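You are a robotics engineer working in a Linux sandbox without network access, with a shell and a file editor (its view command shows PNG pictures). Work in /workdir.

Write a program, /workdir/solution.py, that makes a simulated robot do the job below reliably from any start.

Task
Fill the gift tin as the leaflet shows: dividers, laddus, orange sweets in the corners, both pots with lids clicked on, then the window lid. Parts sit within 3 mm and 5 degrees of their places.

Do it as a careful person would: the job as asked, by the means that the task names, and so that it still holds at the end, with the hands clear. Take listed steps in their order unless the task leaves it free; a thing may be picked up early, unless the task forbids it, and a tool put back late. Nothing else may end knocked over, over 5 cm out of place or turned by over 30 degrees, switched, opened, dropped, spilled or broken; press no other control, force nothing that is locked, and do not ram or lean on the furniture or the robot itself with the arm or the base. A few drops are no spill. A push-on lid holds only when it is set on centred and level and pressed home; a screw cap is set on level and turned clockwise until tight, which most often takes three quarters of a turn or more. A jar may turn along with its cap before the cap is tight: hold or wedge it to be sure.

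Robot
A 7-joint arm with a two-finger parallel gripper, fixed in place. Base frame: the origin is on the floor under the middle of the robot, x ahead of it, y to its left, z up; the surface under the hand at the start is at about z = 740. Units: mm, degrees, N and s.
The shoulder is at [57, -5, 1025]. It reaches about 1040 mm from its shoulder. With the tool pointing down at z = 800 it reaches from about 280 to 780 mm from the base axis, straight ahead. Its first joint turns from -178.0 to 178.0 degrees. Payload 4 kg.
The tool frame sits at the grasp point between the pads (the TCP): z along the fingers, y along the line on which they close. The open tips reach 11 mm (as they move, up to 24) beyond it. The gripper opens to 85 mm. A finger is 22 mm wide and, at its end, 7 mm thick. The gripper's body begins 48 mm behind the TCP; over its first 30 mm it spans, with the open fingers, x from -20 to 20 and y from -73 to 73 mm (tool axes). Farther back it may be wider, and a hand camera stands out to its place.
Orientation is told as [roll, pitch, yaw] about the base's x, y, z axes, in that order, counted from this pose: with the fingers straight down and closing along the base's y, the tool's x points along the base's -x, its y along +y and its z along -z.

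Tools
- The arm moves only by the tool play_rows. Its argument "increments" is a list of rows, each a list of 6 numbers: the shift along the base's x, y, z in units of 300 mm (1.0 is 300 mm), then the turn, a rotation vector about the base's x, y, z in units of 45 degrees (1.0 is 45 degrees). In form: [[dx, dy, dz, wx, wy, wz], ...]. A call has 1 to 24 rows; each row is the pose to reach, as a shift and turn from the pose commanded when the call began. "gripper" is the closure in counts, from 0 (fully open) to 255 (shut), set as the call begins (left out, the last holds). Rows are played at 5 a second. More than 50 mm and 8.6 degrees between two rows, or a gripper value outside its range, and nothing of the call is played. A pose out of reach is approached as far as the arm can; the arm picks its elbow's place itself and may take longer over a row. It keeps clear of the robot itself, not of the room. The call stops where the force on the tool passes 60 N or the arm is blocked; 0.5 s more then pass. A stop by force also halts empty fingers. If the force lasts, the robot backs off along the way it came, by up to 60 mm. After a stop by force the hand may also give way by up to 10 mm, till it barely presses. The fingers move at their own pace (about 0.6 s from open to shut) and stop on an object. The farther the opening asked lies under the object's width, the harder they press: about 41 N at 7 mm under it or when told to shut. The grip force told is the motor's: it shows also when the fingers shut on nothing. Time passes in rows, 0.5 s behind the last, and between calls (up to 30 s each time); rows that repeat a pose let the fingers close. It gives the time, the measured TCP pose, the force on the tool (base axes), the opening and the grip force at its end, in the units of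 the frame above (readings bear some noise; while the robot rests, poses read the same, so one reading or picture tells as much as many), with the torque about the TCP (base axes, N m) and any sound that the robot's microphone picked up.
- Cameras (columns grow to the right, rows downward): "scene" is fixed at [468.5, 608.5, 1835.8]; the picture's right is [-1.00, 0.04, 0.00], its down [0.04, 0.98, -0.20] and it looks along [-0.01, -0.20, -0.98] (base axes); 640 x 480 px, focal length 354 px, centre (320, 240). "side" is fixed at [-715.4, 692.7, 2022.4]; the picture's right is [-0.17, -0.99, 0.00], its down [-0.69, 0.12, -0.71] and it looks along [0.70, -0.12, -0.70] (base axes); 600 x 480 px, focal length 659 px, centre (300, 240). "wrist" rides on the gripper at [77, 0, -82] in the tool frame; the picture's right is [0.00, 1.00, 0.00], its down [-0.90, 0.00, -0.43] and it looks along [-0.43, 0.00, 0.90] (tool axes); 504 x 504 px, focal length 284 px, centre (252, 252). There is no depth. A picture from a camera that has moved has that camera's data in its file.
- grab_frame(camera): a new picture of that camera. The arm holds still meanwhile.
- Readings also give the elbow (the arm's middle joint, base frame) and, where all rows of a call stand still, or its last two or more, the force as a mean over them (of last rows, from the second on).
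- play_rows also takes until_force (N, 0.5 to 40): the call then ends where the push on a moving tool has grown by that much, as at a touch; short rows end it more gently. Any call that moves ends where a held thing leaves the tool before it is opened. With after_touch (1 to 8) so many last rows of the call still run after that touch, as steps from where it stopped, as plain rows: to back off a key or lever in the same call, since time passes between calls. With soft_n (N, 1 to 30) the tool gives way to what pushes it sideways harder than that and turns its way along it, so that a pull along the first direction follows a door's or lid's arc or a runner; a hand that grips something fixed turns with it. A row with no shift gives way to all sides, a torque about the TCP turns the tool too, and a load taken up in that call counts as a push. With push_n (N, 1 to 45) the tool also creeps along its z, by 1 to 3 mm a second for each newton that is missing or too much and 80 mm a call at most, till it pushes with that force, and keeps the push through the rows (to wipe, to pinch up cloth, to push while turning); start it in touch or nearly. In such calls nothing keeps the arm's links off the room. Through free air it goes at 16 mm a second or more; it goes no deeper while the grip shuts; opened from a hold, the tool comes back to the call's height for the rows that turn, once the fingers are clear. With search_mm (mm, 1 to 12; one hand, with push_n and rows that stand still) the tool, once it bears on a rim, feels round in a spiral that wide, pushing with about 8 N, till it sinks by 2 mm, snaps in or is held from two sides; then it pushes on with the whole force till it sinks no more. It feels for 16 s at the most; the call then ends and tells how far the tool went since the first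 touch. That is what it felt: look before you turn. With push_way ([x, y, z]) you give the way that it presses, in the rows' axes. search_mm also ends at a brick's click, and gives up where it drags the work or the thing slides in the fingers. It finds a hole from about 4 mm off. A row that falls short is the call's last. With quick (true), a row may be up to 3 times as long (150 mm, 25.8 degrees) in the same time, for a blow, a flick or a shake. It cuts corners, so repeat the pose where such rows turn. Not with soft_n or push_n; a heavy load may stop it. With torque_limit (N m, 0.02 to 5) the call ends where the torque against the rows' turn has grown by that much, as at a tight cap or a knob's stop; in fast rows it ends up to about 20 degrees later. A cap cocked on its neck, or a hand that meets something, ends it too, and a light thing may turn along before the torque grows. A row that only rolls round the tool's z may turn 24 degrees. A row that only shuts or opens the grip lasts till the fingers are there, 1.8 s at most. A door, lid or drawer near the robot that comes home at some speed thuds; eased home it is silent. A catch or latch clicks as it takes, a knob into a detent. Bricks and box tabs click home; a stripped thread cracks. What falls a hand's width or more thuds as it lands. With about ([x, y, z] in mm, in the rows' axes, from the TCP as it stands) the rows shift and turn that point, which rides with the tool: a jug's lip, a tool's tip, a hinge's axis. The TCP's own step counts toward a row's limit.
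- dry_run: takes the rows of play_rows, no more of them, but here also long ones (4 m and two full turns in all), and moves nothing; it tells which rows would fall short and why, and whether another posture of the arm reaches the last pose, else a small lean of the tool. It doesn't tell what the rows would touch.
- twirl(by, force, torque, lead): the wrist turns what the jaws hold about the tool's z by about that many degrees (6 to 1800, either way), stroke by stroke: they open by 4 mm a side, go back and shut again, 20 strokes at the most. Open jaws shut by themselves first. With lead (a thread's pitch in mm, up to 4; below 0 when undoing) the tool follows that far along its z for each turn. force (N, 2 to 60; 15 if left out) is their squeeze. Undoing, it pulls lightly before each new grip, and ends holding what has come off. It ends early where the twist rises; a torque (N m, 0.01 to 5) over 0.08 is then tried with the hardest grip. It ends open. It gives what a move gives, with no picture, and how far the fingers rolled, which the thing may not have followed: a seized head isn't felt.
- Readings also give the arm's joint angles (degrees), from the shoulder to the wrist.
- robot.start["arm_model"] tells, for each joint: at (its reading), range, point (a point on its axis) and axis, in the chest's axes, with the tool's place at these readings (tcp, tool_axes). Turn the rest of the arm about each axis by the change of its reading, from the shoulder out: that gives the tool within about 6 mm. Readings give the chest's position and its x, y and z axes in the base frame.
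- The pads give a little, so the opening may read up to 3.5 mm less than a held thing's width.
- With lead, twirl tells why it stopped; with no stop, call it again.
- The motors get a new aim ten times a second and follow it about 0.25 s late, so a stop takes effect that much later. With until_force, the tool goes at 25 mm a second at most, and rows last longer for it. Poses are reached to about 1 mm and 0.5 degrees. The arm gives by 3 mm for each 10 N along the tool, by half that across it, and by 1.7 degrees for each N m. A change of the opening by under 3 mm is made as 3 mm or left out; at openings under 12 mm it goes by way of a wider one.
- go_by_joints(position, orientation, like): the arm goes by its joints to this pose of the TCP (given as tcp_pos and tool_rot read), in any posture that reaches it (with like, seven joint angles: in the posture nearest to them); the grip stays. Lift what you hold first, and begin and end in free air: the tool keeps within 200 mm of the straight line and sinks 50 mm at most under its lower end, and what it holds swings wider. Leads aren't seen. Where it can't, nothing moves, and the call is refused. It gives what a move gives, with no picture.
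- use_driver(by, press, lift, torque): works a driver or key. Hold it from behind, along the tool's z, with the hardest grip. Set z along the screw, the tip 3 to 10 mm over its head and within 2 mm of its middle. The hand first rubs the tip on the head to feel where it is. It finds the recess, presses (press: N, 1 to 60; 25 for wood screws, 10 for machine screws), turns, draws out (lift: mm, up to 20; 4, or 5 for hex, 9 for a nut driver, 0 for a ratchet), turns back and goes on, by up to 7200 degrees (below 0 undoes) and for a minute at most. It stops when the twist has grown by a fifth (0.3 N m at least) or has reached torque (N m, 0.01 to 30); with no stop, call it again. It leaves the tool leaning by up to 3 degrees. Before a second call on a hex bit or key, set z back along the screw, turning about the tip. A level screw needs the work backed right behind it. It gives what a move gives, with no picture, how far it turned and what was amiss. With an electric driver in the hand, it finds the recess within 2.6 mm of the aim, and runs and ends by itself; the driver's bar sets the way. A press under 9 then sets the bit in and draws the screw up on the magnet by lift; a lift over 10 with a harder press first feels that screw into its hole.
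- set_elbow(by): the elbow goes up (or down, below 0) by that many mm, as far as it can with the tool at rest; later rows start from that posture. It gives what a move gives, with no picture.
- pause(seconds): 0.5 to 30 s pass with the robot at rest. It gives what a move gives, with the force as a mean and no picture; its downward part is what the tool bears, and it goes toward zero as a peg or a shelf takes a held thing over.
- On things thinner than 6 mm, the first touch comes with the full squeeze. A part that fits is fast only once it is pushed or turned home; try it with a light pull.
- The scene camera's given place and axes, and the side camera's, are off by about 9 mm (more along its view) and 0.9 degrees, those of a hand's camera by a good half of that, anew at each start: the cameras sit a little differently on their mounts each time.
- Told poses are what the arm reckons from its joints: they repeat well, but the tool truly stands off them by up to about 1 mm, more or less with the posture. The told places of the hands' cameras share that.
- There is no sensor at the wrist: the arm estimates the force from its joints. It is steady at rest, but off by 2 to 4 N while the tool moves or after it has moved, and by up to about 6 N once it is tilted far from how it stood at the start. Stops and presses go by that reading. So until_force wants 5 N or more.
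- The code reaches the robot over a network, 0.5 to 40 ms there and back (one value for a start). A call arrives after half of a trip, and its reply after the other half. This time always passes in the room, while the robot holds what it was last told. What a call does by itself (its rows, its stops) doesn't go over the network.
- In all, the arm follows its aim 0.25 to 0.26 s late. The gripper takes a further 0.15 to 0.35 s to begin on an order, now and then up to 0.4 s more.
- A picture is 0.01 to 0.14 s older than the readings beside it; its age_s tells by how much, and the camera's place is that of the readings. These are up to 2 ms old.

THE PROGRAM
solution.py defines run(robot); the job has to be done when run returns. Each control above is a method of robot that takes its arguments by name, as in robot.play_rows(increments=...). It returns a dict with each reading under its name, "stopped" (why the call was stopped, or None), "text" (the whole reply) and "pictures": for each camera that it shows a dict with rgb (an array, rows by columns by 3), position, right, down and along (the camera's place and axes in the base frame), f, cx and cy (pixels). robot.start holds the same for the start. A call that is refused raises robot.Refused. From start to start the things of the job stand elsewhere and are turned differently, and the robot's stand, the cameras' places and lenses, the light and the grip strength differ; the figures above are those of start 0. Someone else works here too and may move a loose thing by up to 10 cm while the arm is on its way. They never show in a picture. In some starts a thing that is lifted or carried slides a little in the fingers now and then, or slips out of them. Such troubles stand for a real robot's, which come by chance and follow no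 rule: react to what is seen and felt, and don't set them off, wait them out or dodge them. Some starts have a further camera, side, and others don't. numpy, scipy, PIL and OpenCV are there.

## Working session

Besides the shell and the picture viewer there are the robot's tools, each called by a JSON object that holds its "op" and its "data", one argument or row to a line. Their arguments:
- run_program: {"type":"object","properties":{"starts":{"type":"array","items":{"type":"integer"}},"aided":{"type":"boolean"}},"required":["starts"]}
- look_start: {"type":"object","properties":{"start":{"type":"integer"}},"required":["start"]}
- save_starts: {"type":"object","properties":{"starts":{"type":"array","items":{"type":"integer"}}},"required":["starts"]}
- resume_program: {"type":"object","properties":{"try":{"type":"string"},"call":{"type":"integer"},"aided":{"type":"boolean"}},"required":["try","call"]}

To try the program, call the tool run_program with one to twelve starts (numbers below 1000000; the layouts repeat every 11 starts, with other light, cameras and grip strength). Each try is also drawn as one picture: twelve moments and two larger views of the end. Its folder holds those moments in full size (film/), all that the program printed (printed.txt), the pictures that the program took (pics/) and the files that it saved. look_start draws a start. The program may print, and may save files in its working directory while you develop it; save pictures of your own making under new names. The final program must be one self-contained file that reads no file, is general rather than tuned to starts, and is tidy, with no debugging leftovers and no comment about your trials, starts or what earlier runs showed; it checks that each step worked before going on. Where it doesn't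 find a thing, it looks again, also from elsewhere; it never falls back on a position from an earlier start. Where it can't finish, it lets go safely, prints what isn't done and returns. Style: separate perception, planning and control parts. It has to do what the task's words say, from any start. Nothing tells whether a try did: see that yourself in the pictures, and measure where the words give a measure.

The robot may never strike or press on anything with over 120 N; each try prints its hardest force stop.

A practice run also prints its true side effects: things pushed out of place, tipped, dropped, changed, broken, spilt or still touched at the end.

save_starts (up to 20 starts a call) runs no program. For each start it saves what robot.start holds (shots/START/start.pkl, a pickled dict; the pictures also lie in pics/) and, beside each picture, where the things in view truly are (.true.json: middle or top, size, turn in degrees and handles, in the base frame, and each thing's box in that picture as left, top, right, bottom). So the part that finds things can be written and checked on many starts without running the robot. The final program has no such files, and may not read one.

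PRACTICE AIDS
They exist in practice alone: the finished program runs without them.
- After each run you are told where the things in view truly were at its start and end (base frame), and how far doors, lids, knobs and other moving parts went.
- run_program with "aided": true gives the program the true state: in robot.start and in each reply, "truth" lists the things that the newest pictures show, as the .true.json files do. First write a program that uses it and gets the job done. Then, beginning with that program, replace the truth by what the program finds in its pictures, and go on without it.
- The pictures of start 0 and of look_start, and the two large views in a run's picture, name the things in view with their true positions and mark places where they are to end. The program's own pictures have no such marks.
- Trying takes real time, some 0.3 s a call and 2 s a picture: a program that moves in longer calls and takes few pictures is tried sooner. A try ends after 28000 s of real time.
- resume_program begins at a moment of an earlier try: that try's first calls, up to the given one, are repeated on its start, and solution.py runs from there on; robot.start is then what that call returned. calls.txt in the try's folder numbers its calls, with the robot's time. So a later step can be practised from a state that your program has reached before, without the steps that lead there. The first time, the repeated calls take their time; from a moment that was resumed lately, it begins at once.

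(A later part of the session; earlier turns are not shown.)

View /tmp/m1.png

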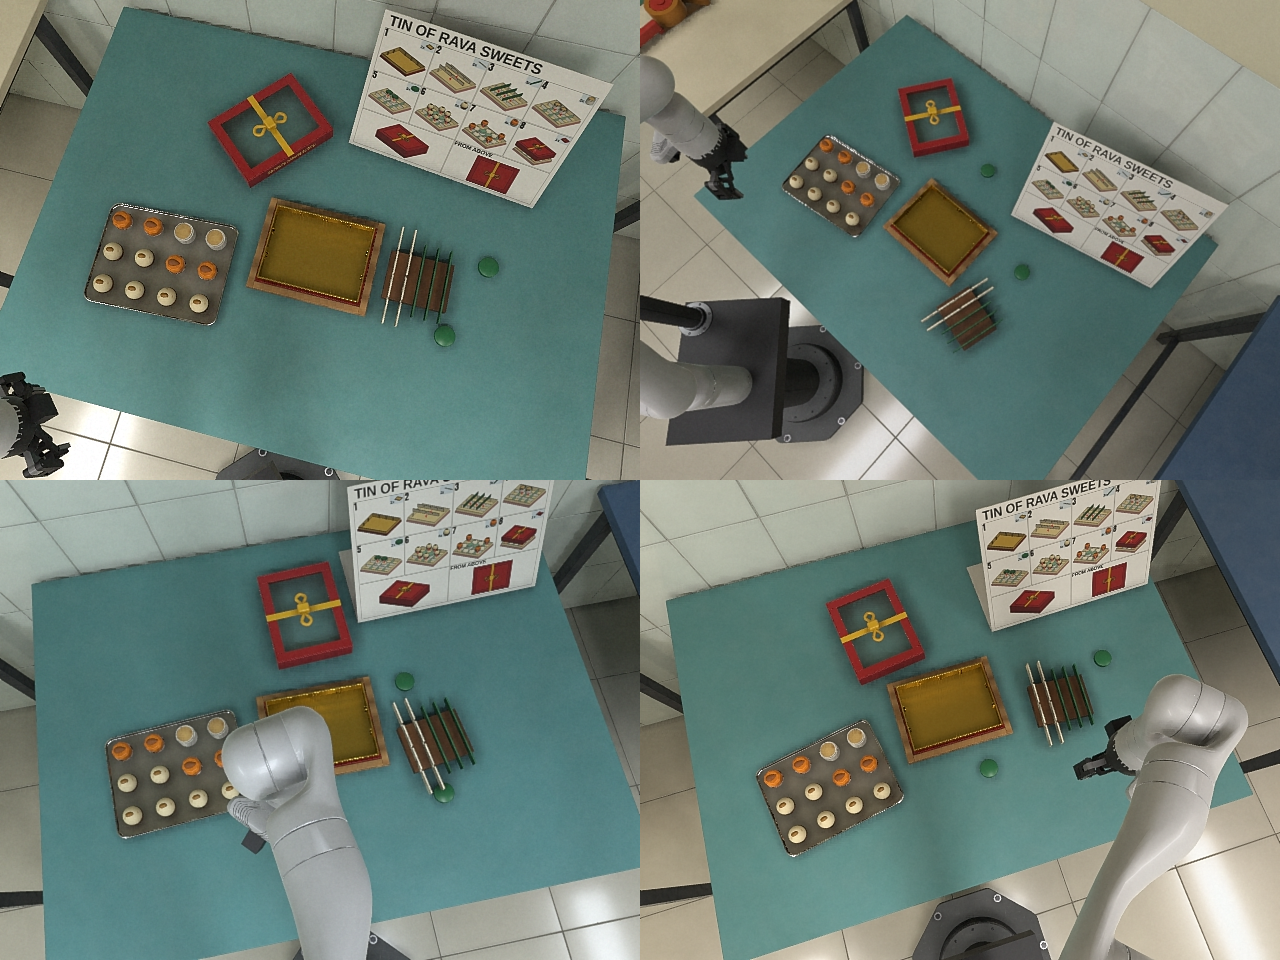

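```bash
cd /workdir; wc -l src/* dev/*; cat src/00_header* src/10_* src/20_* src/21_*
```

```text
    15 src/00_header.py
    85 src/10_geometry.py
    39 src/20_parts.py
   197 src/21_view.py
   153 src/22_outlines.py
    60 src/23_finders.py
   152 src/24_measuring.py
   134 src/30_planning.py
   118 src/31_grips.py
    93 src/40_control.py
   193 src/50_bench.py
   256 src/60_packer.py
    56 dev/base.py
     9 dev/build.sh
    78 dev/cal.py
    64 dev/debug.py
    32 dev/dims.py
    48 dev/ex1.py
    64 dev/ex2.py
     0 dev/joint.pk
    42 dev/joint.py
    36 dev/lib.py
    13 dev/mont.py
    11 dev/ov.py
    46 dev/t1.py
    89 dev/t2.py
    19 dev/zoom.py
  2102 total
"""Fills the gift tin as its leaflet shows, with a 7-joint arm, a parallel gripper and cameras.

Lengths are in mm, angles in degrees and forces in N; poses are 4 x 4 matrices in the base frame.
"""

import itertools
import re
from dataclasses import dataclass
from functools import cached_property, partial

import cv2
import numpy as np
from scipy.optimize import least_squares
from scipy.spatial.transform import Rotation

# ----------------------------------------------------------------------------------------------
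# Geometry
# ----------------------------------------------------------------------------------------------

UP = np.array([0.0, 0.0, 1.0])
TOOL_DOWN = np.diag([-1.0, 1.0, -1.0])


def turn(axis, degrees):
    return Rotation.from_euler(axis, degrees, degrees=True).as_matrix()


def frame(position=(0, 0, 0), rotation=None):
    """A 4 x 4 pose."""
    pose = np.eye(4)
    pose[:3, 3] = position
    if rotation is not None:
        pose[:3, :3] = rotation
    return pose


def level(x, y, z, yaw=0.0):
    """The pose of a thing that stands upright."""
    return frame((x, y, z), turn("z", yaw))


def nudge(vector):
    """A pose from a shift (mm) and a rotation vector (degrees)."""
    return frame(vector[:3], Rotation.from_rotvec(vector[3:6], degrees=True).as_matrix())


def inverse(pose):
    return frame(-pose[:3, :3].T @ pose[:3, 3], pose[:3, :3].T)


def apply(pose, points):
    return np.asarray(points, float) @ pose[:3, :3].T + pose[:3, 3]


def shifted(pose, by):
    return frame(pose[:3, 3] + by, pose[:3, :3])


def raised(pose, height):
    return shifted(pose, UP * height)


def offset(start, goal):
    """Shift and rotation vector, in base axes, that lead from one pose to another."""
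    spin = Rotation.from_matrix(goal[:3, :3] @ start[:3, :3].T).as_rotvec(degrees=True)
    return np.r_[goal[:3, 3] - start[:3, 3], spin]


def moved(pose, way):
    """The pose after a shift and a turn, both in base axes."""
    return frame(pose[:3, 3] + way[:3], nudge(way)[:3, :3] @ pose[:3, :3])


def wrap(angle, period=360.0):
    return (angle + period / 2) % period - period / 2


def yaw_of(pose):
    """Heading of a thing or of the tool, read from its y axis."""
    return np.degrees(np.arctan2(-pose[0, 1], pose[1, 1]))


def tilt_of(pose):
    return np.degrees(np.arccos(np.clip(pose[2, 2], -1, 1)))


def apart(a, b):
    """Horizontal distance of two poses."""
    return np.linalg.norm(a[:2, 3] - b[:2, 3])


def unit(vectors):
    vectors = np.asarray(vectors, float)
    return vectors / np.maximum(np.linalg.norm(vectors, axis=-1, keepdims=True), 1e-9)


def box_corners(xs, ys, zs):
    return np.array(list(itertools.product(xs, ys, zs)), float)


# ----------------------------------------------------------------------------------------------
# Sizes of the gripper and of the parts
# ----------------------------------------------------------------------------------------------

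OPEN_GAP = 85.2
CAMERA_MOUNT = frame((76.9, 0, -81.5), turn("y", -25.5) @ turn("z", 90))

# A thing's frame stands in the middle of its foot, x along its length. Pairs are half sizes.
TABLE_HEIGHT = 740.0
TIN_INSIDE, TIN_OUTSIDE, RIM_HEIGHT, TIN_FLOOR, CELL_PITCH = (102.0, 76.55), (104.95, 79.5), 32.8, 9.6, 51.0
FRAME_HALF, FRAME_HEIGHT = (124.64, 99.15), 12.2
RACK_HALF, RACK_HEIGHT, RACK_FLOOR, RACK_SLOTS = (50.2, 65.9), 18.8, 12.0, (-54, -27, 0, 27, 54)
LID_HALF, LID_HEIGHT, WINDOW_HALF, RIBBON_HALF = (109.57, 83.98), 36.6, (88.39, 62.74), 7.17
BOW_HALF, BOW_TOP, KNOB_TOP = (45.0, 9.0), 43.5, 55.0
LEAFLET_HALF, LEAFLET_DEPTH, LEAFLET_HEIGHT = 210.0, 150.0, 257.0
DIVIDER_THICKNESS, DIVIDER_HEIGHT, TRAY_FLOOR = 3.0, 20.0, 4.0


def lies_in(tin, pose):
    return bool(np.all(np.abs((inverse(tin) @ pose)[:2, 3]) < TIN_OUTSIDE))


def tip_reach(gap):
    """How far the finger tips stand beyond the TCP at this opening."""
    return float(np.interp(gap, (8.4, 25.1, 45.2, 65.4, OPEN_GAP), (24.2, 23.8, 21.7, 17.7, 11.2)))


def gripper_solids(gap):
    """Convex pieces, in the tool frame, that together enclose the fingers and the palm."""
    tip, solids = tip_reach(gap), [box_corners((-38, 20), (-38, 38), (-78, -49))]
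    for side in (-1, 1):
        solids.append(box_corners((-11, 11), side * (gap / 2 + np.array([0, 7.0])), (tip - 38, tip)))
        knuckle = box_corners((-14, 14), side * (gap / 2 + np.array([1, 21.0])), [tip - 36])
        back = box_corners((-8, 8), side * (gap / 2 + np.array([7, 11.0])), [tip - 6])
        root = box_corners((-19, 19), side * np.array([8.0, 50 + gap / 4]), [-72])
        solids += [np.vstack([back, knuckle]), np.vstack([knuckle, root])]
    return solids


# ----------------------------------------------------------------------------------------------
# Perception: pictures and edge fitting
# ----------------------------------------------------------------------------------------------

TABLE_COLOUR = np.array([80.0, 118.0, 114.0])

# Hue, saturation and value ranges, once the picture is balanced on the table top.
COLOURS = {
    "table": ((158, 200), (0.17, 1), (0.08, 9)),
    "green": ((100, 158), (0.36, 1), (0.06, 9)),
    "red": ((-25, 12), (0.5, 1), (0.1, 9)),
    "gold": ((33, 58), (0.56, 1), (0.15, 9)),
    "orange": ((13, 33), (0.6, 1), (0.3, 9)),
    "brown": ((5, 36), (0.2, 0.68), (0.1, 0.5)),
    "cream": ((34, 62), (0.13, 0.45), (0.45, 9)),
    "powder": ((33, 48), (0.4, 0.62), (0.4, 9)),
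    "white": ((-60, 300), (0, 0.14), (0.45, 9)),
}


def colour_gains(rgb):
    """Channel gains that give the table top its usual colour; None if it isn't in the picture."""
    hue, sat, val = cv2.split(cv2.cvtColor(np.float32(rgb) / 255, cv2.COLOR_RGB2HSV))
    table = (hue > 140) & (hue < 200) & (sat > 0.17) & (val > 0.22)
    return TABLE_COLOUR / np.median(rgb[table], axis=0) if table.mean() > 0.02 else None


class View:
    """A colour-balanced picture and its camera. A wrist view also knows the tool and its gap."""

    def __init__(self, picture, camera, gains, tool=None, gap=None):
        self.rgb = np.float32(picture["rgb"] * gains)
        self.focal = picture["f"]
        self.centre = np.array([picture["cx"], picture["cy"]]) - 0.5
        self.size = np.array(self.rgb.shape[1::-1])
        self.camera, self.tool, self.gap = camera, tool, gap

    def pixels(self, in_camera):
        return in_camera[..., :2] / np.maximum(in_camera[..., 2:], 5.0) * self.focal + self.centre

    def project(self, points):
        return self.pixels(apply(inverse(self.camera), points))

    def on_plane(self, pixels, height):
        """Where the rays through these pixels meet a level plane."""
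        flat = (np.asarray(pixels, float) - self.centre) / self.focal
        rays = np.c_[flat, np.ones(len(flat))] @ self.camera[:3, :3].T
        run = (height - self.camera[2, 3]) / np.minimum(rays[:, 2], -0.02)
        return self.camera[:3, 3] + rays * run[:, None]

    @staticmethod
    def sample(image, pixels):
        """Interpolated values at a two-dimensional array of pixels."""
        return cv2.remap(image, np.float32(pixels), None, cv2.INTER_LINEAR)

    @cached_property
    def hsv(self):
        smooth = cv2.GaussianBlur(self.rgb, (0, 0), 0.7)
        hue, sat, val = cv2.split(cv2.cvtColor(smooth / 255, cv2.COLOR_RGB2HSV))
        return np.where(hue > 300, hue - 360, hue), sat, val

    def mask(self, colour):
        """1 where the picture has that colour."""
        within = [(c >= low) & (c <= high) for c, (low, high) in zip(self.hsv, COLOURS[colour])]
        return np.float32(np.all(within, axis=0))

    def cover(self, solids):
        """1 where any of these convex solids, given by their corners, lies in the picture."""
        covered = np.zeros(self.rgb.shape[:2], np.uint8)
        for corners in solids:
            pixels = np.clip(self.project(corners), -5000, 5000)
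            cv2.fillConvexPoly(covered, cv2.convexHull(np.int32(np.round(pixels))), 1)
        return covered

    @cached_property
    def clear(self):
        """1 where things may show: past the gripper, or for a fixed camera on the table top."""
        if self.tool is not None:
            covered = self.cover([apply(self.tool, corners) for corners in gripper_solids(self.gap)])
            return np.float32(1 - cv2.dilate(covered, np.ones((5, 5), np.uint8)))
        table = cv2.morphologyEx(np.uint8(self.mask("table")), cv2.MORPH_OPEN, np.ones((5, 5), np.uint8))
        patches = cv2.findContours(table, cv2.RETR_EXTERNAL, cv2.CHAIN_APPROX_SIMPLE)[0]
        top = np.zeros(table.shape, np.float32)
        if patches:
            cv2.fillConvexPoly(top, cv2.convexHull(max(patches, key=cv2.contourArea)), 1)
        return top

    def lay(self, pose, edges):
        """Pixels and outward normals of the edges of a thing with this pose in the camera."""
        at = self.pixels(apply(pose, edges[:, :3]))
        along = unit(self.pixels(apply(pose, edges[:, :3] + 0.1 * edges[:, 3:6])) - at)
        outward = self.pixels(apply(pose, edges[:, :3] + 0.1 * edges[:, 6:9])) - at
        normals = np.c_[along[:, 1], -along[:, 0]]
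        return at, normals * np.where((normals * outward).sum(1) < 0, -1, 1)[:, None]

    def shows(self, pixels, clear, margin=3):
        inside = np.all((pixels > margin) & (pixels < self.size - 1 - margin), axis=-1)
        column, row = np.moveaxis(np.clip(np.round(pixels), 0, self.size - 1).astype(int), -1, 0)
        return inside if clear is None else inside & (clear[row, column] > 0.5)

    def trace(self, at, normals, contrast, reach):
        """Finds each edge along its normal; gives the pixels and the heights of the steps."""
        steps = np.arange(-reach - 1.5, reach + 1.6, 0.5)
        across = at[:, None] + normals[:, None] * steps[None, :, None]
        along = np.c_[-normals[:, 1], normals[:, 0]][:, None]
        colour = np.mean([self.sample(self.rgb, across + along * s) for s in (-1, 0, 1)], axis=0)
        drop = (colour[:, :-4] + colour[:, 1:-3] - colour[:, 3:-1] - colour[:, 4:]) / 2
        slope = np.einsum("nkc,nc->nk", drop, contrast)
        steps = steps[3:-3]
        before, here, after = slope[:, :-2], slope[:, 1:-1], slope[:, 2:]
        peaks = np.where((here >= before) & (here >= after), here, 0)
        best = np.argmax(peaks * np.exp(-0.5 * (steps / reach) ** 2), axis=1)
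        a, b, c, height = (v[np.arange(len(at)), best] for v in (before, here, after, peaks))
        fine = 0.25 * (a - c) / np.minimum(a - 2 * b + c, -1e-6)
        return at + normals * (steps[best] + np.clip(fine, -0.5, 0.5))[:, None], height


@dataclass
class Sighting:
    """A model seen in one view: parameters give its pose in the camera, the eye its edges."""

    view: View
    outline: object
    in_camera: object
    clear: object = None

    def edges(self, x):
        """The pose, the edges that the picture can show, their pixels and their normals."""
        pose = self.in_camera(x)
        edges = self.outline(inverse(pose)[:3, 3])
        at, normals = self.view.lay(pose, edges)
        seen = self.view.shows(at, self.clear) & (apply(pose, edges[:, :3])[:, 2] > 20)
        return pose, edges[seen], at[seen], normals[seen]


@dataclass
class Fit:
    """Fitted parameters, and how many of the model's visible edge points bear them out."""

    x: np.ndarray
    hits: int
    visible: int

    @property
    def share(self):
        return self.hits / max(self.visible, 1)


def fit_edges(sightings, x, spread, reaches=(6, 3, 2), least_step=7.0):
    """Moves the models onto the pictures' edges; spread is how far each parameter may stray."""
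    x = origin = np.array(x, float)
    hits = visible = 0
    for reach in reaches:
        matches, visible = [], 0
        for sighting in sightings:
            _, edges, at, normals = sighting.edges(x)
            if len(edges):
                found, step = sighting.view.trace(at, normals, edges[:, 9:], reach)
                good = step > least_step
                matches.append((sighting, edges[good, :3], found[good], normals[good]))
                visible += len(edges)

        def misses(x):
            gaps = [((s.view.pixels(apply(s.in_camera(x), points)) - found) * normals).sum(1)
                    for s, points, found, normals in matches]
            return np.concatenate(gaps + [np.zeros(0)])

        def cost(x):
            scale = 0.2 * reach
            gaps = misses(x)
            tamed = np.sign(gaps) * scale * np.sqrt(np.log1p((gaps / scale) ** 2))
            return np.r_[tamed, 0.5 * (x - origin) / spread]

        x = least_squares(cost, x, max_nfev=20, ftol=1e-5).x
        hits = int((np.abs(misses(x)) < 1.0).sum())
    return Fit(x, hits, visible)


def search_edges(sighting, x, spans, width=2.0, full_step=30.0):
    """The point of a parameter grid around x at which the model's edges meet most contrast."""
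    pose, edges, _, normals = sighting.edges(x)
    if not len(edges):
        return np.array(x, float)
    view = sighting.view
    grid = np.array(x, float) + np.array(list(itertools.product(*spans)), float)
    poses = np.array([sighting.in_camera(point) for point in grid])
    at = view.pixels(np.einsum("gij,nj->gni", poses[:, :3, :3], edges[:, :3]) + poses[:, None, :3, 3])
    smooth = cv2.GaussianBlur(view.rgb, (0, 0), width / 2)
    drop = view.sample(smooth, at - normals * width) - view.sample(smooth, at + normals * width)
    step = np.clip(np.einsum("gnc,nc->gn", drop, edges[:, 9:]), -full_step / 2, full_step)
    return grid[np.argmax((step * view.shows(at, sighting.clear, width + 1)).sum(1))]


def span(reach, step):
    return np.arange(-reach, reach + step / 2, step)
```

```bash
cd /workdir; cat src/22_* src/23_*
```

```text
# ----------------------------------------------------------------------------------------------
# Perception: outlines. An outline gives, for an eye in the thing's own frame, rows of
# point (3), tangent (3), outward direction (3) and the colour contrast across the edge (3).
# ----------------------------------------------------------------------------------------------

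X_AXIS, Y_AXIS = np.eye(3)[:2]
DARKER, BRIGHTER = (-0.3, -0.6, -0.6), (0.6, 0.6, 0.3)
WARMER, REDDER, YELLOWER = (0.9, -0.3, -0.5), (0.8, -0.8, 0.0), (0.2, 0.7, -0.9)
CREAMIER, GREENER, PALER = (0.8, 0.3, -1.0), (-1.0, 1.3, -0.5), (0.1, 0.2, 0.7)


def edge_rows(points, tangents, outward, contrast):
    return np.hstack(np.broadcast_arrays(points, tangents, outward, contrast)).astype(float)


def line(start, end, outward, contrast, count):
    points = np.linspace(start, end, count)
    return edge_rows(points, unit(points[-1] - points[0]), outward, contrast)


def circle(radius, height, count=48):
    angles = np.arange(count) * 2 * np.pi / count
    return np.c_[radius * np.cos(angles), radius * np.sin(angles), np.broadcast_to(height, count)]


def ring(radius, height, contrast):
    outward = circle(1, 0)
    return edge_rows(circle(radius, height), np.cross(UP, outward), outward, contrast)


def lathe(profile):
    """Points on a round body with this list of (radius, height)."""
    return np.vstack([circle(radius, height) for radius, height in profile])


def silhouette(points, contrast, eye):
    """The edges of a convex body as the eye sees it."""
    sight = unit(points.mean(0) - eye)
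    first = unit(np.cross(sight, Y_AXIS if abs(sight[1]) < 0.9 else X_AXIS))
    outward = circle(1, 0)[:, :2] @ np.array([first, np.cross(sight, first)])
    rays = (points - eye) / ((points - eye) @ sight)[:, None]
    farthest = points[np.argmax(outward @ rays.T, axis=1)]
    return edge_rows(farthest, np.cross(sight, outward), outward, contrast)


def rectangle(half, height, contrast, count=20, inward=False):
    """The four sides of a level rectangle."""
    sides = []
    for axis, sign in itertools.product((0, 1), (1, -1)):
        normal, along = np.eye(3)[axis] * sign, np.eye(3)[1 - axis] * (half[1 - axis] - 6)
        middle = normal * half[axis] + UP * height
        sides.append(line(middle - along, middle + along, -normal if inward else normal, contrast, count))
    return np.vstack(sides)


def facing(edges, eye):
    """How far the eye lies on the outward side of each edge."""
    return ((eye - edges[:, :3]) * edges[:, 6:9]).sum(1)


def block(half, height, contrast, eye):
    """The silhouette of a box that stands on the table."""
    edges = rectangle(half, height, contrast)
    edges[facing(edges, eye) > 0, 2] = 0
    return edges


def gripper_outline(eye):
    """The pads and the palm of the open gripper, as the hand camera sees them."""
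    edges = []
    for s in (1, -1):
        edges += [
            line((-11.59, s * 42.93, -23), (-11.59, s * 42.93, 5), -X_AXIS, DARKER, 14),
            line((-6, s * 42.93, 11.58), (7, s * 42.93, 11.58), UP, DARKER, 8),
            line((11, s * 45.43, 7.5), (11, s * 48.43, 7.5), UP, DARKER, 5),
            line((11, s * 48.98, 4), (11, s * 48.98, 8.5), s * Y_AXIS, DARKER, 3),
            line((-11, s * 44.13, -26.38), (-11, s * 45.93, -26.38), -UP, DARKER, 3),
            line((10.02, s * 9.5, -48.55), (10.02, s * 14.5, -48.55), UP, DARKER, 6),
            line((10.02, s * 1.5, -50.26), (10.02, s * 7, -48.77), UP, DARKER, 6),
            line((10.02, s * 15.42, -49.55), (10.02, s * 15.42, -51.05), s * Y_AXIS, DARKER, 3),
        ]
    return np.vstack(edges)


TIN_INNER_RIM = rectangle(TIN_INSIDE, RIM_HEIGHT, BRIGHTER, 24, inward=True)
TIN_OUTER_RIM = rectangle(TIN_OUTSIDE, RIM_HEIGHT, YELLOWER, 24)
FRAME_TOP = rectangle(FRAME_HALF, FRAME_HEIGHT, WARMER, 24)


def tin_outline(eye):
    beyond = -facing(FRAME_TOP, eye)
    return np.vstack([TIN_INNER_RIM[facing(TIN_INNER_RIM, eye) > 15],
                      TIN_OUTER_RIM[facing(TIN_OUTER_RIM, eye) < -5],
                      FRAME_TOP[(beyond > 5) & (beyond < 0.9 * (eye[2] - FRAME_HEIGHT))]])


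def rack_outline(eye):
    return block(RACK_HALF, RACK_HEIGHT, WARMER, eye)


def window_lid_outline(eye):
    ribbon = [line((s * RIBBON_HALF, t * 22, LID_HEIGHT + 1), (s * RIBBON_HALF, t * 58, LID_HEIGHT + 1),
                   s * X_AXIS, YELLOWER, 6) for s in (1, -1) for t in (1, -1)]
    return np.vstack([block(LID_HALF, LID_HEIGHT, REDDER, eye),
                      rectangle(WINDOW_HALF, LID_HEIGHT, REDDER, inward=True)] + ribbon)


def divider_outline(half, contrast, eye):
    """The top face of a divider."""
    side, top = DIVIDER_THICKNESS / 2, DIVIDER_HEIGHT
    edges = []
    for s in (1, -1):
        edges += [line((2 - half, s * side, top), (half - 2, s * side, top), s * Y_AXIS, contrast, 40),
                  line((s * half, -0.5, top), (s * half, 0.5, top), s * X_AXIS, contrast, 4)]
    return np.vstack(edges)


def pot_outline(eye):
    """The rim of an open pot, and the powder where the rim doesn't hide its edge."""
    inner = ring(16.45, 32, CREAMIER)
    inner[facing(inner, eye) < 0, 2] = 29.5
    return np.vstack([inner, ring(18.25, 32, BRIGHTER)])


LADDU_BODY = lathe([(18.3 * np.cos(a), 18.4 + 18.3 * np.sin(a)) for a in np.radians(range(-40, 61, 10))])
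ORANGE_BODY = lathe([(17.95, 12.6), (17.95, 28.1), (13, 33)])
POT_LID_BODY = lathe([(20.8, 0), (20.8, 8.56)])


@dataclass(frozen=True)
class Kind:
    """A kind of thing: how it looks, its half sizes, and the height at which it shows its colour."""

    name: str
    colour: str
    outline: object
    half: tuple
    height: float
    shows_at: float
    is_round: bool = False


TIN = Kind("tin", "gold", tin_outline, FRAME_HALF, RIM_HEIGHT, 20)
RACK = Kind("rack", "brown", rack_outline, RACK_HALF, RACK_HEIGHT, RACK_HEIGHT)
LEAFLET = Kind("leaflet", "white", None, (LEAFLET_HALF, 0), LEAFLET_HEIGHT, 0)
WINDOW_LID = Kind("window lid", "red", window_lid_outline, LID_HALF, KNOB_TOP, LID_HEIGHT)
LONG_DIVIDER = Kind("long divider", "cream", partial(divider_outline, 101.5, PALER), (101.5, 1.5), 20, 20)
SHORT_DIVIDER = Kind("short divider", "green", partial(divider_outline, 76.0, GREENER), (76.0, 1.5), 20, 20)
POT = Kind("pot", "powder", pot_outline, (20, 20), 32, 30, True)
POT_LID = Kind("pot lid", "green", partial(silhouette, POT_LID_BODY, GREENER), (20.8, 20.8), 8.6, 6, True)
LADDU = Kind("laddu", "cream", partial(silhouette, LADDU_BODY, CREAMIER), (19, 19), 38, 20, True)
ORANGE = Kind("orange sweet", "orange", partial(silhouette, ORANGE_BODY, REDDER), (19, 19), 37, 24, True)
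ROUND_KINDS, DIVIDERS = (POT, POT_LID, LADDU, ORANGE), (LONG_DIVIDER, SHORT_DIVIDER)
# ----------------------------------------------------------------------------------------------
# Perception: rough finding. A picture's colours are laid flat on a level plane and compared with
# a pattern: a list of (colour, weight, region), with regions given in the thing's own frame.
# ----------------------------------------------------------------------------------------------

def box(half_x, half_y, middle_y=0.0):
    return lambda x, y: (np.abs(x) <= half_x) & (np.abs(y - middle_y) <= half_y)


def disc(radius):
    return lambda x, y: np.hypot(x, y) <= radius


def between(inner, outer):
    return lambda x, y: outer(x, y) & ~inner(x, y)


def round_pattern(colour, inner, outer):
    return [(colour, 1, disc(inner)), (colour, -1, between(disc(outer), disc(outer + 6)))]


PATTERNS = {
    TIN: [("gold", 1, box(102, 77)), ("gold", -1, between(box(110, 85), box(135, 110))),
          ("table", -1, box(122, 97))],
    RACK: [("brown", 1.2, box(*RACK_HALF)), ("brown", -1.2, between(box(54, 70), box(72, 84))),
           ("table", -0.5, box(*RACK_HALF))],
    LEAFLET: [("white", 0.7, box(LEAFLET_HALF, 10, 10)), ("table", 0.3, box(LEAFLET_HALF, 12, -15)),
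              ("white", -0.7, box(LEAFLET_HALF, 12, -15)), ("red", 0.8, box(160, 20, 45)),
              ("white", -0.3, between(box(LEAFLET_HALF + 5, 10, 10), box(LEAFLET_HALF + 45, 10, 10)))],
    WINDOW_LID: [("red", 1, between(box(*WINDOW_HALF), box(*LID_HALF))), ("red", -0.5, box(80, 55)),
                 ("red", -0.5, between(box(114, 88), box(130, 104))), ("gold", 0.3, box(6, 80))],
    POT: round_pattern("powder", 15, 18),
    POT_LID: round_pattern("green", 19, 24),
    LADDU: round_pattern("cream", 17, 21),
    ORANGE: round_pattern("orange", 17, 22),
}


def spot(kind, view, middle, reach, foot, least=0.45):
    """Rough poses, the best first, of things of this kind within reach of a place."""
    step = 1.5 if kind.is_round else 3.0 if reach < 400 else 4.0
    ticks, own = span(reach, step), span(step * round((np.hypot(*kind.half) + 50) / step), step)
    x, y = np.meshgrid(middle[0] + ticks, middle[1] + ticks)
    pixels = view.project(np.dstack([x, y, np.full_like(x, foot + kind.shows_at)]))
    flat = {colour: view.sample(view.mask(colour) * view.clear, pixels) for colour, _, _ in PATTERNS[kind]}
    yaws = [0] if kind.is_round else np.arange(0, 360 if kind is LEAFLET else 180, 4)
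    best, best_yaw = np.full(x.shape, -np.inf), np.zeros(x.shape)
    for yaw in yaws:
        u, v = np.moveaxis(np.dstack(np.meshgrid(own, own)) @ turn("z", yaw)[:2, :2], -1, 0)
        kernels = dict.fromkeys(flat, 0)
        for colour, weight, region in PATTERNS[kind]:
            kernels[colour] = kernels[colour] + weight * region(u, v) / region(u, v).sum()
        score = sum(cv2.filter2D(flat[c], -1, kernels[c], borderType=cv2.BORDER_CONSTANT) for c in flat)
        best, best_yaw = np.maximum(best, score), np.where(score > best, yaw, best_yaw)
    poses = []
    while best.max() > least and len(poses) < 20:
        peak = np.unravel_index(np.argmax(best), best.shape)
        poses.append(level(x[peak], y[peak], foot, best_yaw[peak]))
        best[np.hypot(x - x[peak], y - y[peak]) < 1.6 * kind.half[0]] = -np.inf
    return poses
```

```bash
cd /workdir; cat src/24_*
```

```text
# ----------------------------------------------------------------------------------------------
# Perception: measuring. A spread tells how far a pose may be off, along and about its own axes.
# ----------------------------------------------------------------------------------------------

FIXED = 0.01


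def sightings_of(outline, views, rough):
    return [Sighting(view, outline, lambda x, near=inverse(view.camera) @ rough: near @ nudge(x), view.clear)
            for view in views]


def refine(outline, views, rough, spread, reaches=(6, 3, 2), search=None):
    """The pose near a rough one that the pictures show, and the fit that backs it."""
    sightings = sightings_of(outline, views, rough)
    x = np.zeros(6) if search is None else search_edges(sightings[-1], np.zeros(6), search)
    fit = fit_edges(sightings, x, np.array(spread, float), reaches)
    return rough @ nudge(fit.x), fit


def gripper_sighting(view):
    return Sighting(view, gripper_outline, lambda x: inverse(CAMERA_MOUNT @ nudge(x[:6])))


def mount_from_gripper(view):
    """How the hand camera sits off its mount, from a picture of the open gripper."""
    sighting = gripper_sighting(view)
    x = search_edges(sighting, np.zeros(6), [span(16, 2), span(16, 2), span(18, 3), [0], [0], [0]])
    return fit_edges([sighting], x, np.array([20, 20, 20, 0.5, 0.5, 0.5]))


def mount_and_tin(views, mount_error, tin):
    """The camera's error and the tin's pose, fitted together to pictures from several sides."""
    def tin_at(x):
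        return tin @ level(*x[6:])

    def tin_in_camera(view, x):
        return inverse(view.tool @ CAMERA_MOUNT @ nudge(x[:6])) @ tin_at(x)

    sightings = [gripper_sighting(view) for view in views]
    sightings += [Sighting(view, tin_outline, partial(tin_in_camera, view), view.clear) for view in views]
    fit = fit_edges(sightings, np.r_[mount_error, np.zeros(4)], np.array([3, 3, 3, 1, 1, 1, 5, 5, 5, 3]), (5, 3, 2))
    return fit.x[:6], tin_at(fit.x), fit


def colour_share(view, colour, points):
    """The share of these points, of those in plain sight, that has this colour."""
    pixels = view.project(points)
    pixels = pixels[view.shows(pixels, view.clear)]
    return float(view.sample(view.mask(colour), pixels[None]).mean()) if len(pixels) else 0.0


SWATCHES = {
    LONG_DIVIDER: np.linspace((-90, 0, DIVIDER_HEIGHT), (90, 0, DIVIDER_HEIGHT), 40),
    SHORT_DIVIDER: np.linspace((-70, 0, DIVIDER_HEIGHT), (70, 0, DIVIDER_HEIGHT), 40),
    POT: circle(9, 30), POT_LID: circle(14, 8.6), LADDU: circle(15, 29), ORANGE: circle(15, 30),
    WINDOW_LID: rectangle((99, 73), LID_HEIGHT, 0 * UP)[:, :3],
}


def confirm(kind, view, rough, rise=FIXED, reaches=(7, 3, 2)):
    """The pose of an upright part that shows near a rough pose, or None; its height may be off by rise."""
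    spread = (5 + rise, 5 + rise, rise, FIXED, FIXED, FIXED if kind.is_round else 2)
    pose, fit = refine(kind.outline, [view], rough, spread, reaches)
    coloured = colour_share(view, kind.colour, apply(pose, SWATCHES[kind]))
    return pose if fit.hits >= 18 and fit.share > 0.5 and fit.share + coloured > 0.8 else None


def along_sight(view, kind, pose, foot):
    """The pose, moved along the line of sight till its foot is at that height."""
    middle = view.project(raised(pose, kind.shows_at)[None, :3, 3])
    return level(*view.on_plane(middle, foot + kind.shows_at)[0, :2], foot, yaw_of(pose))


def find_round(kind, view, middle, reach, table, tin):
    """Poses of the round parts of a kind that stand within reach of a place."""
    poses = []
    for rough in spot(kind, view, middle, reach, table + TRAY_FLOOR):
        pose = confirm(kind, view, rough, 15, (9, 5, 3, 2))
        if pose is None:
            continue
        if lies_in(tin, pose):
            foot = tin[2, 3] + TIN_FLOOR
        elif colour_share(view, "table", apply(pose, circle(36, 0))) > 0.3:
            foot = table
        else:
            foot = table + TRAY_FLOOR
        if abs(pose[2, 3] - foot) < 6:
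            pose = confirm(kind, view, along_sight(view, kind, pose, foot), reaches=(3, 2))
        if pose is not None and table - 3 < pose[2, 3] < table + 50:
            poses.append(pose)
    return poses


def find_box(kind, view, middle, reach, table):
    """The pose of the tin, the rack or the window lid within reach of a place, or None."""
    for rough in spot(kind, view, middle, reach, table, 0.35)[:2]:
        pose, fit = refine(kind.outline, [view], rough, (9, 9, FIXED, FIXED, FIXED, 3), (8, 4, 2),
                           [span(6, 1.5), span(6, 1.5), [0], [0], [0], span(3, 1)])
        if fit.hits > 40 and fit.share > 0.6:
            return pose
    return None


def find_dividers(view, rack):
    """The kinds and poses of the dividers that stand in the rack."""
    found = []
    for slot in (rack @ level(0, y, RACK_FLOOR) for y in RACK_SLOTS):
        shares = [colour_share(view, kind.colour, apply(slot, SWATCHES[kind])) for kind in DIVIDERS]
        if max(shares) > 0.25:
            found.append((DIVIDERS[int(np.argmax(shares))], slot))
    return found


def row_direction(poses):
    """The direction of the long rows of things that stand in a grid."""
    places = np.array([pose[0, 3] + 1j * pose[1, 3] for pose in poses])
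    steps = (places[:, None] - places).ravel()
    steps = steps[(np.abs(steps) > 45) & (np.abs(steps) < 80)]
    angle = np.angle(np.sum(steps ** 4)) / 4
    laid = places * np.exp(-1j * angle)
    return np.degrees(angle) + (0 if laid.real.std() > laid.imag.std() else 90)


class Eyes:
    """The cameras, with their colour balance and the hand camera's true place."""

    def __init__(self, robot, arm):
        self.robot, self.arm = robot, arm
        self.mount_error = np.zeros(6)
        self.gains = {}
        self.fixed_cameras = [name for name in ("scene", "side") if name in robot.start["pictures"]]

    def _grab(self, name):
        picture = self.robot.grab_frame(camera=name)["pictures"][name]
        gains = colour_gains(picture["rgb"])
        self.gains[name] = self.gains.get(name, np.ones(3)) if gains is None else gains
        return picture

    def fixed(self, name="scene"):
        picture = self._grab(name)
        axes = np.c_[picture["right"], picture["down"], picture["along"]]
        return View(picture, frame(picture["position"], axes), self.gains[name])

    def wrist(self):
        self.arm.rest()
        picture = self._grab("wrist")
        return View(picture, self.arm.pose @ self.mount, self.gains["wrist"], self.arm.pose, self.arm.gap)

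    @property
    def mount(self):
        return CAMERA_MOUNT @ nudge(self.mount_error)
```

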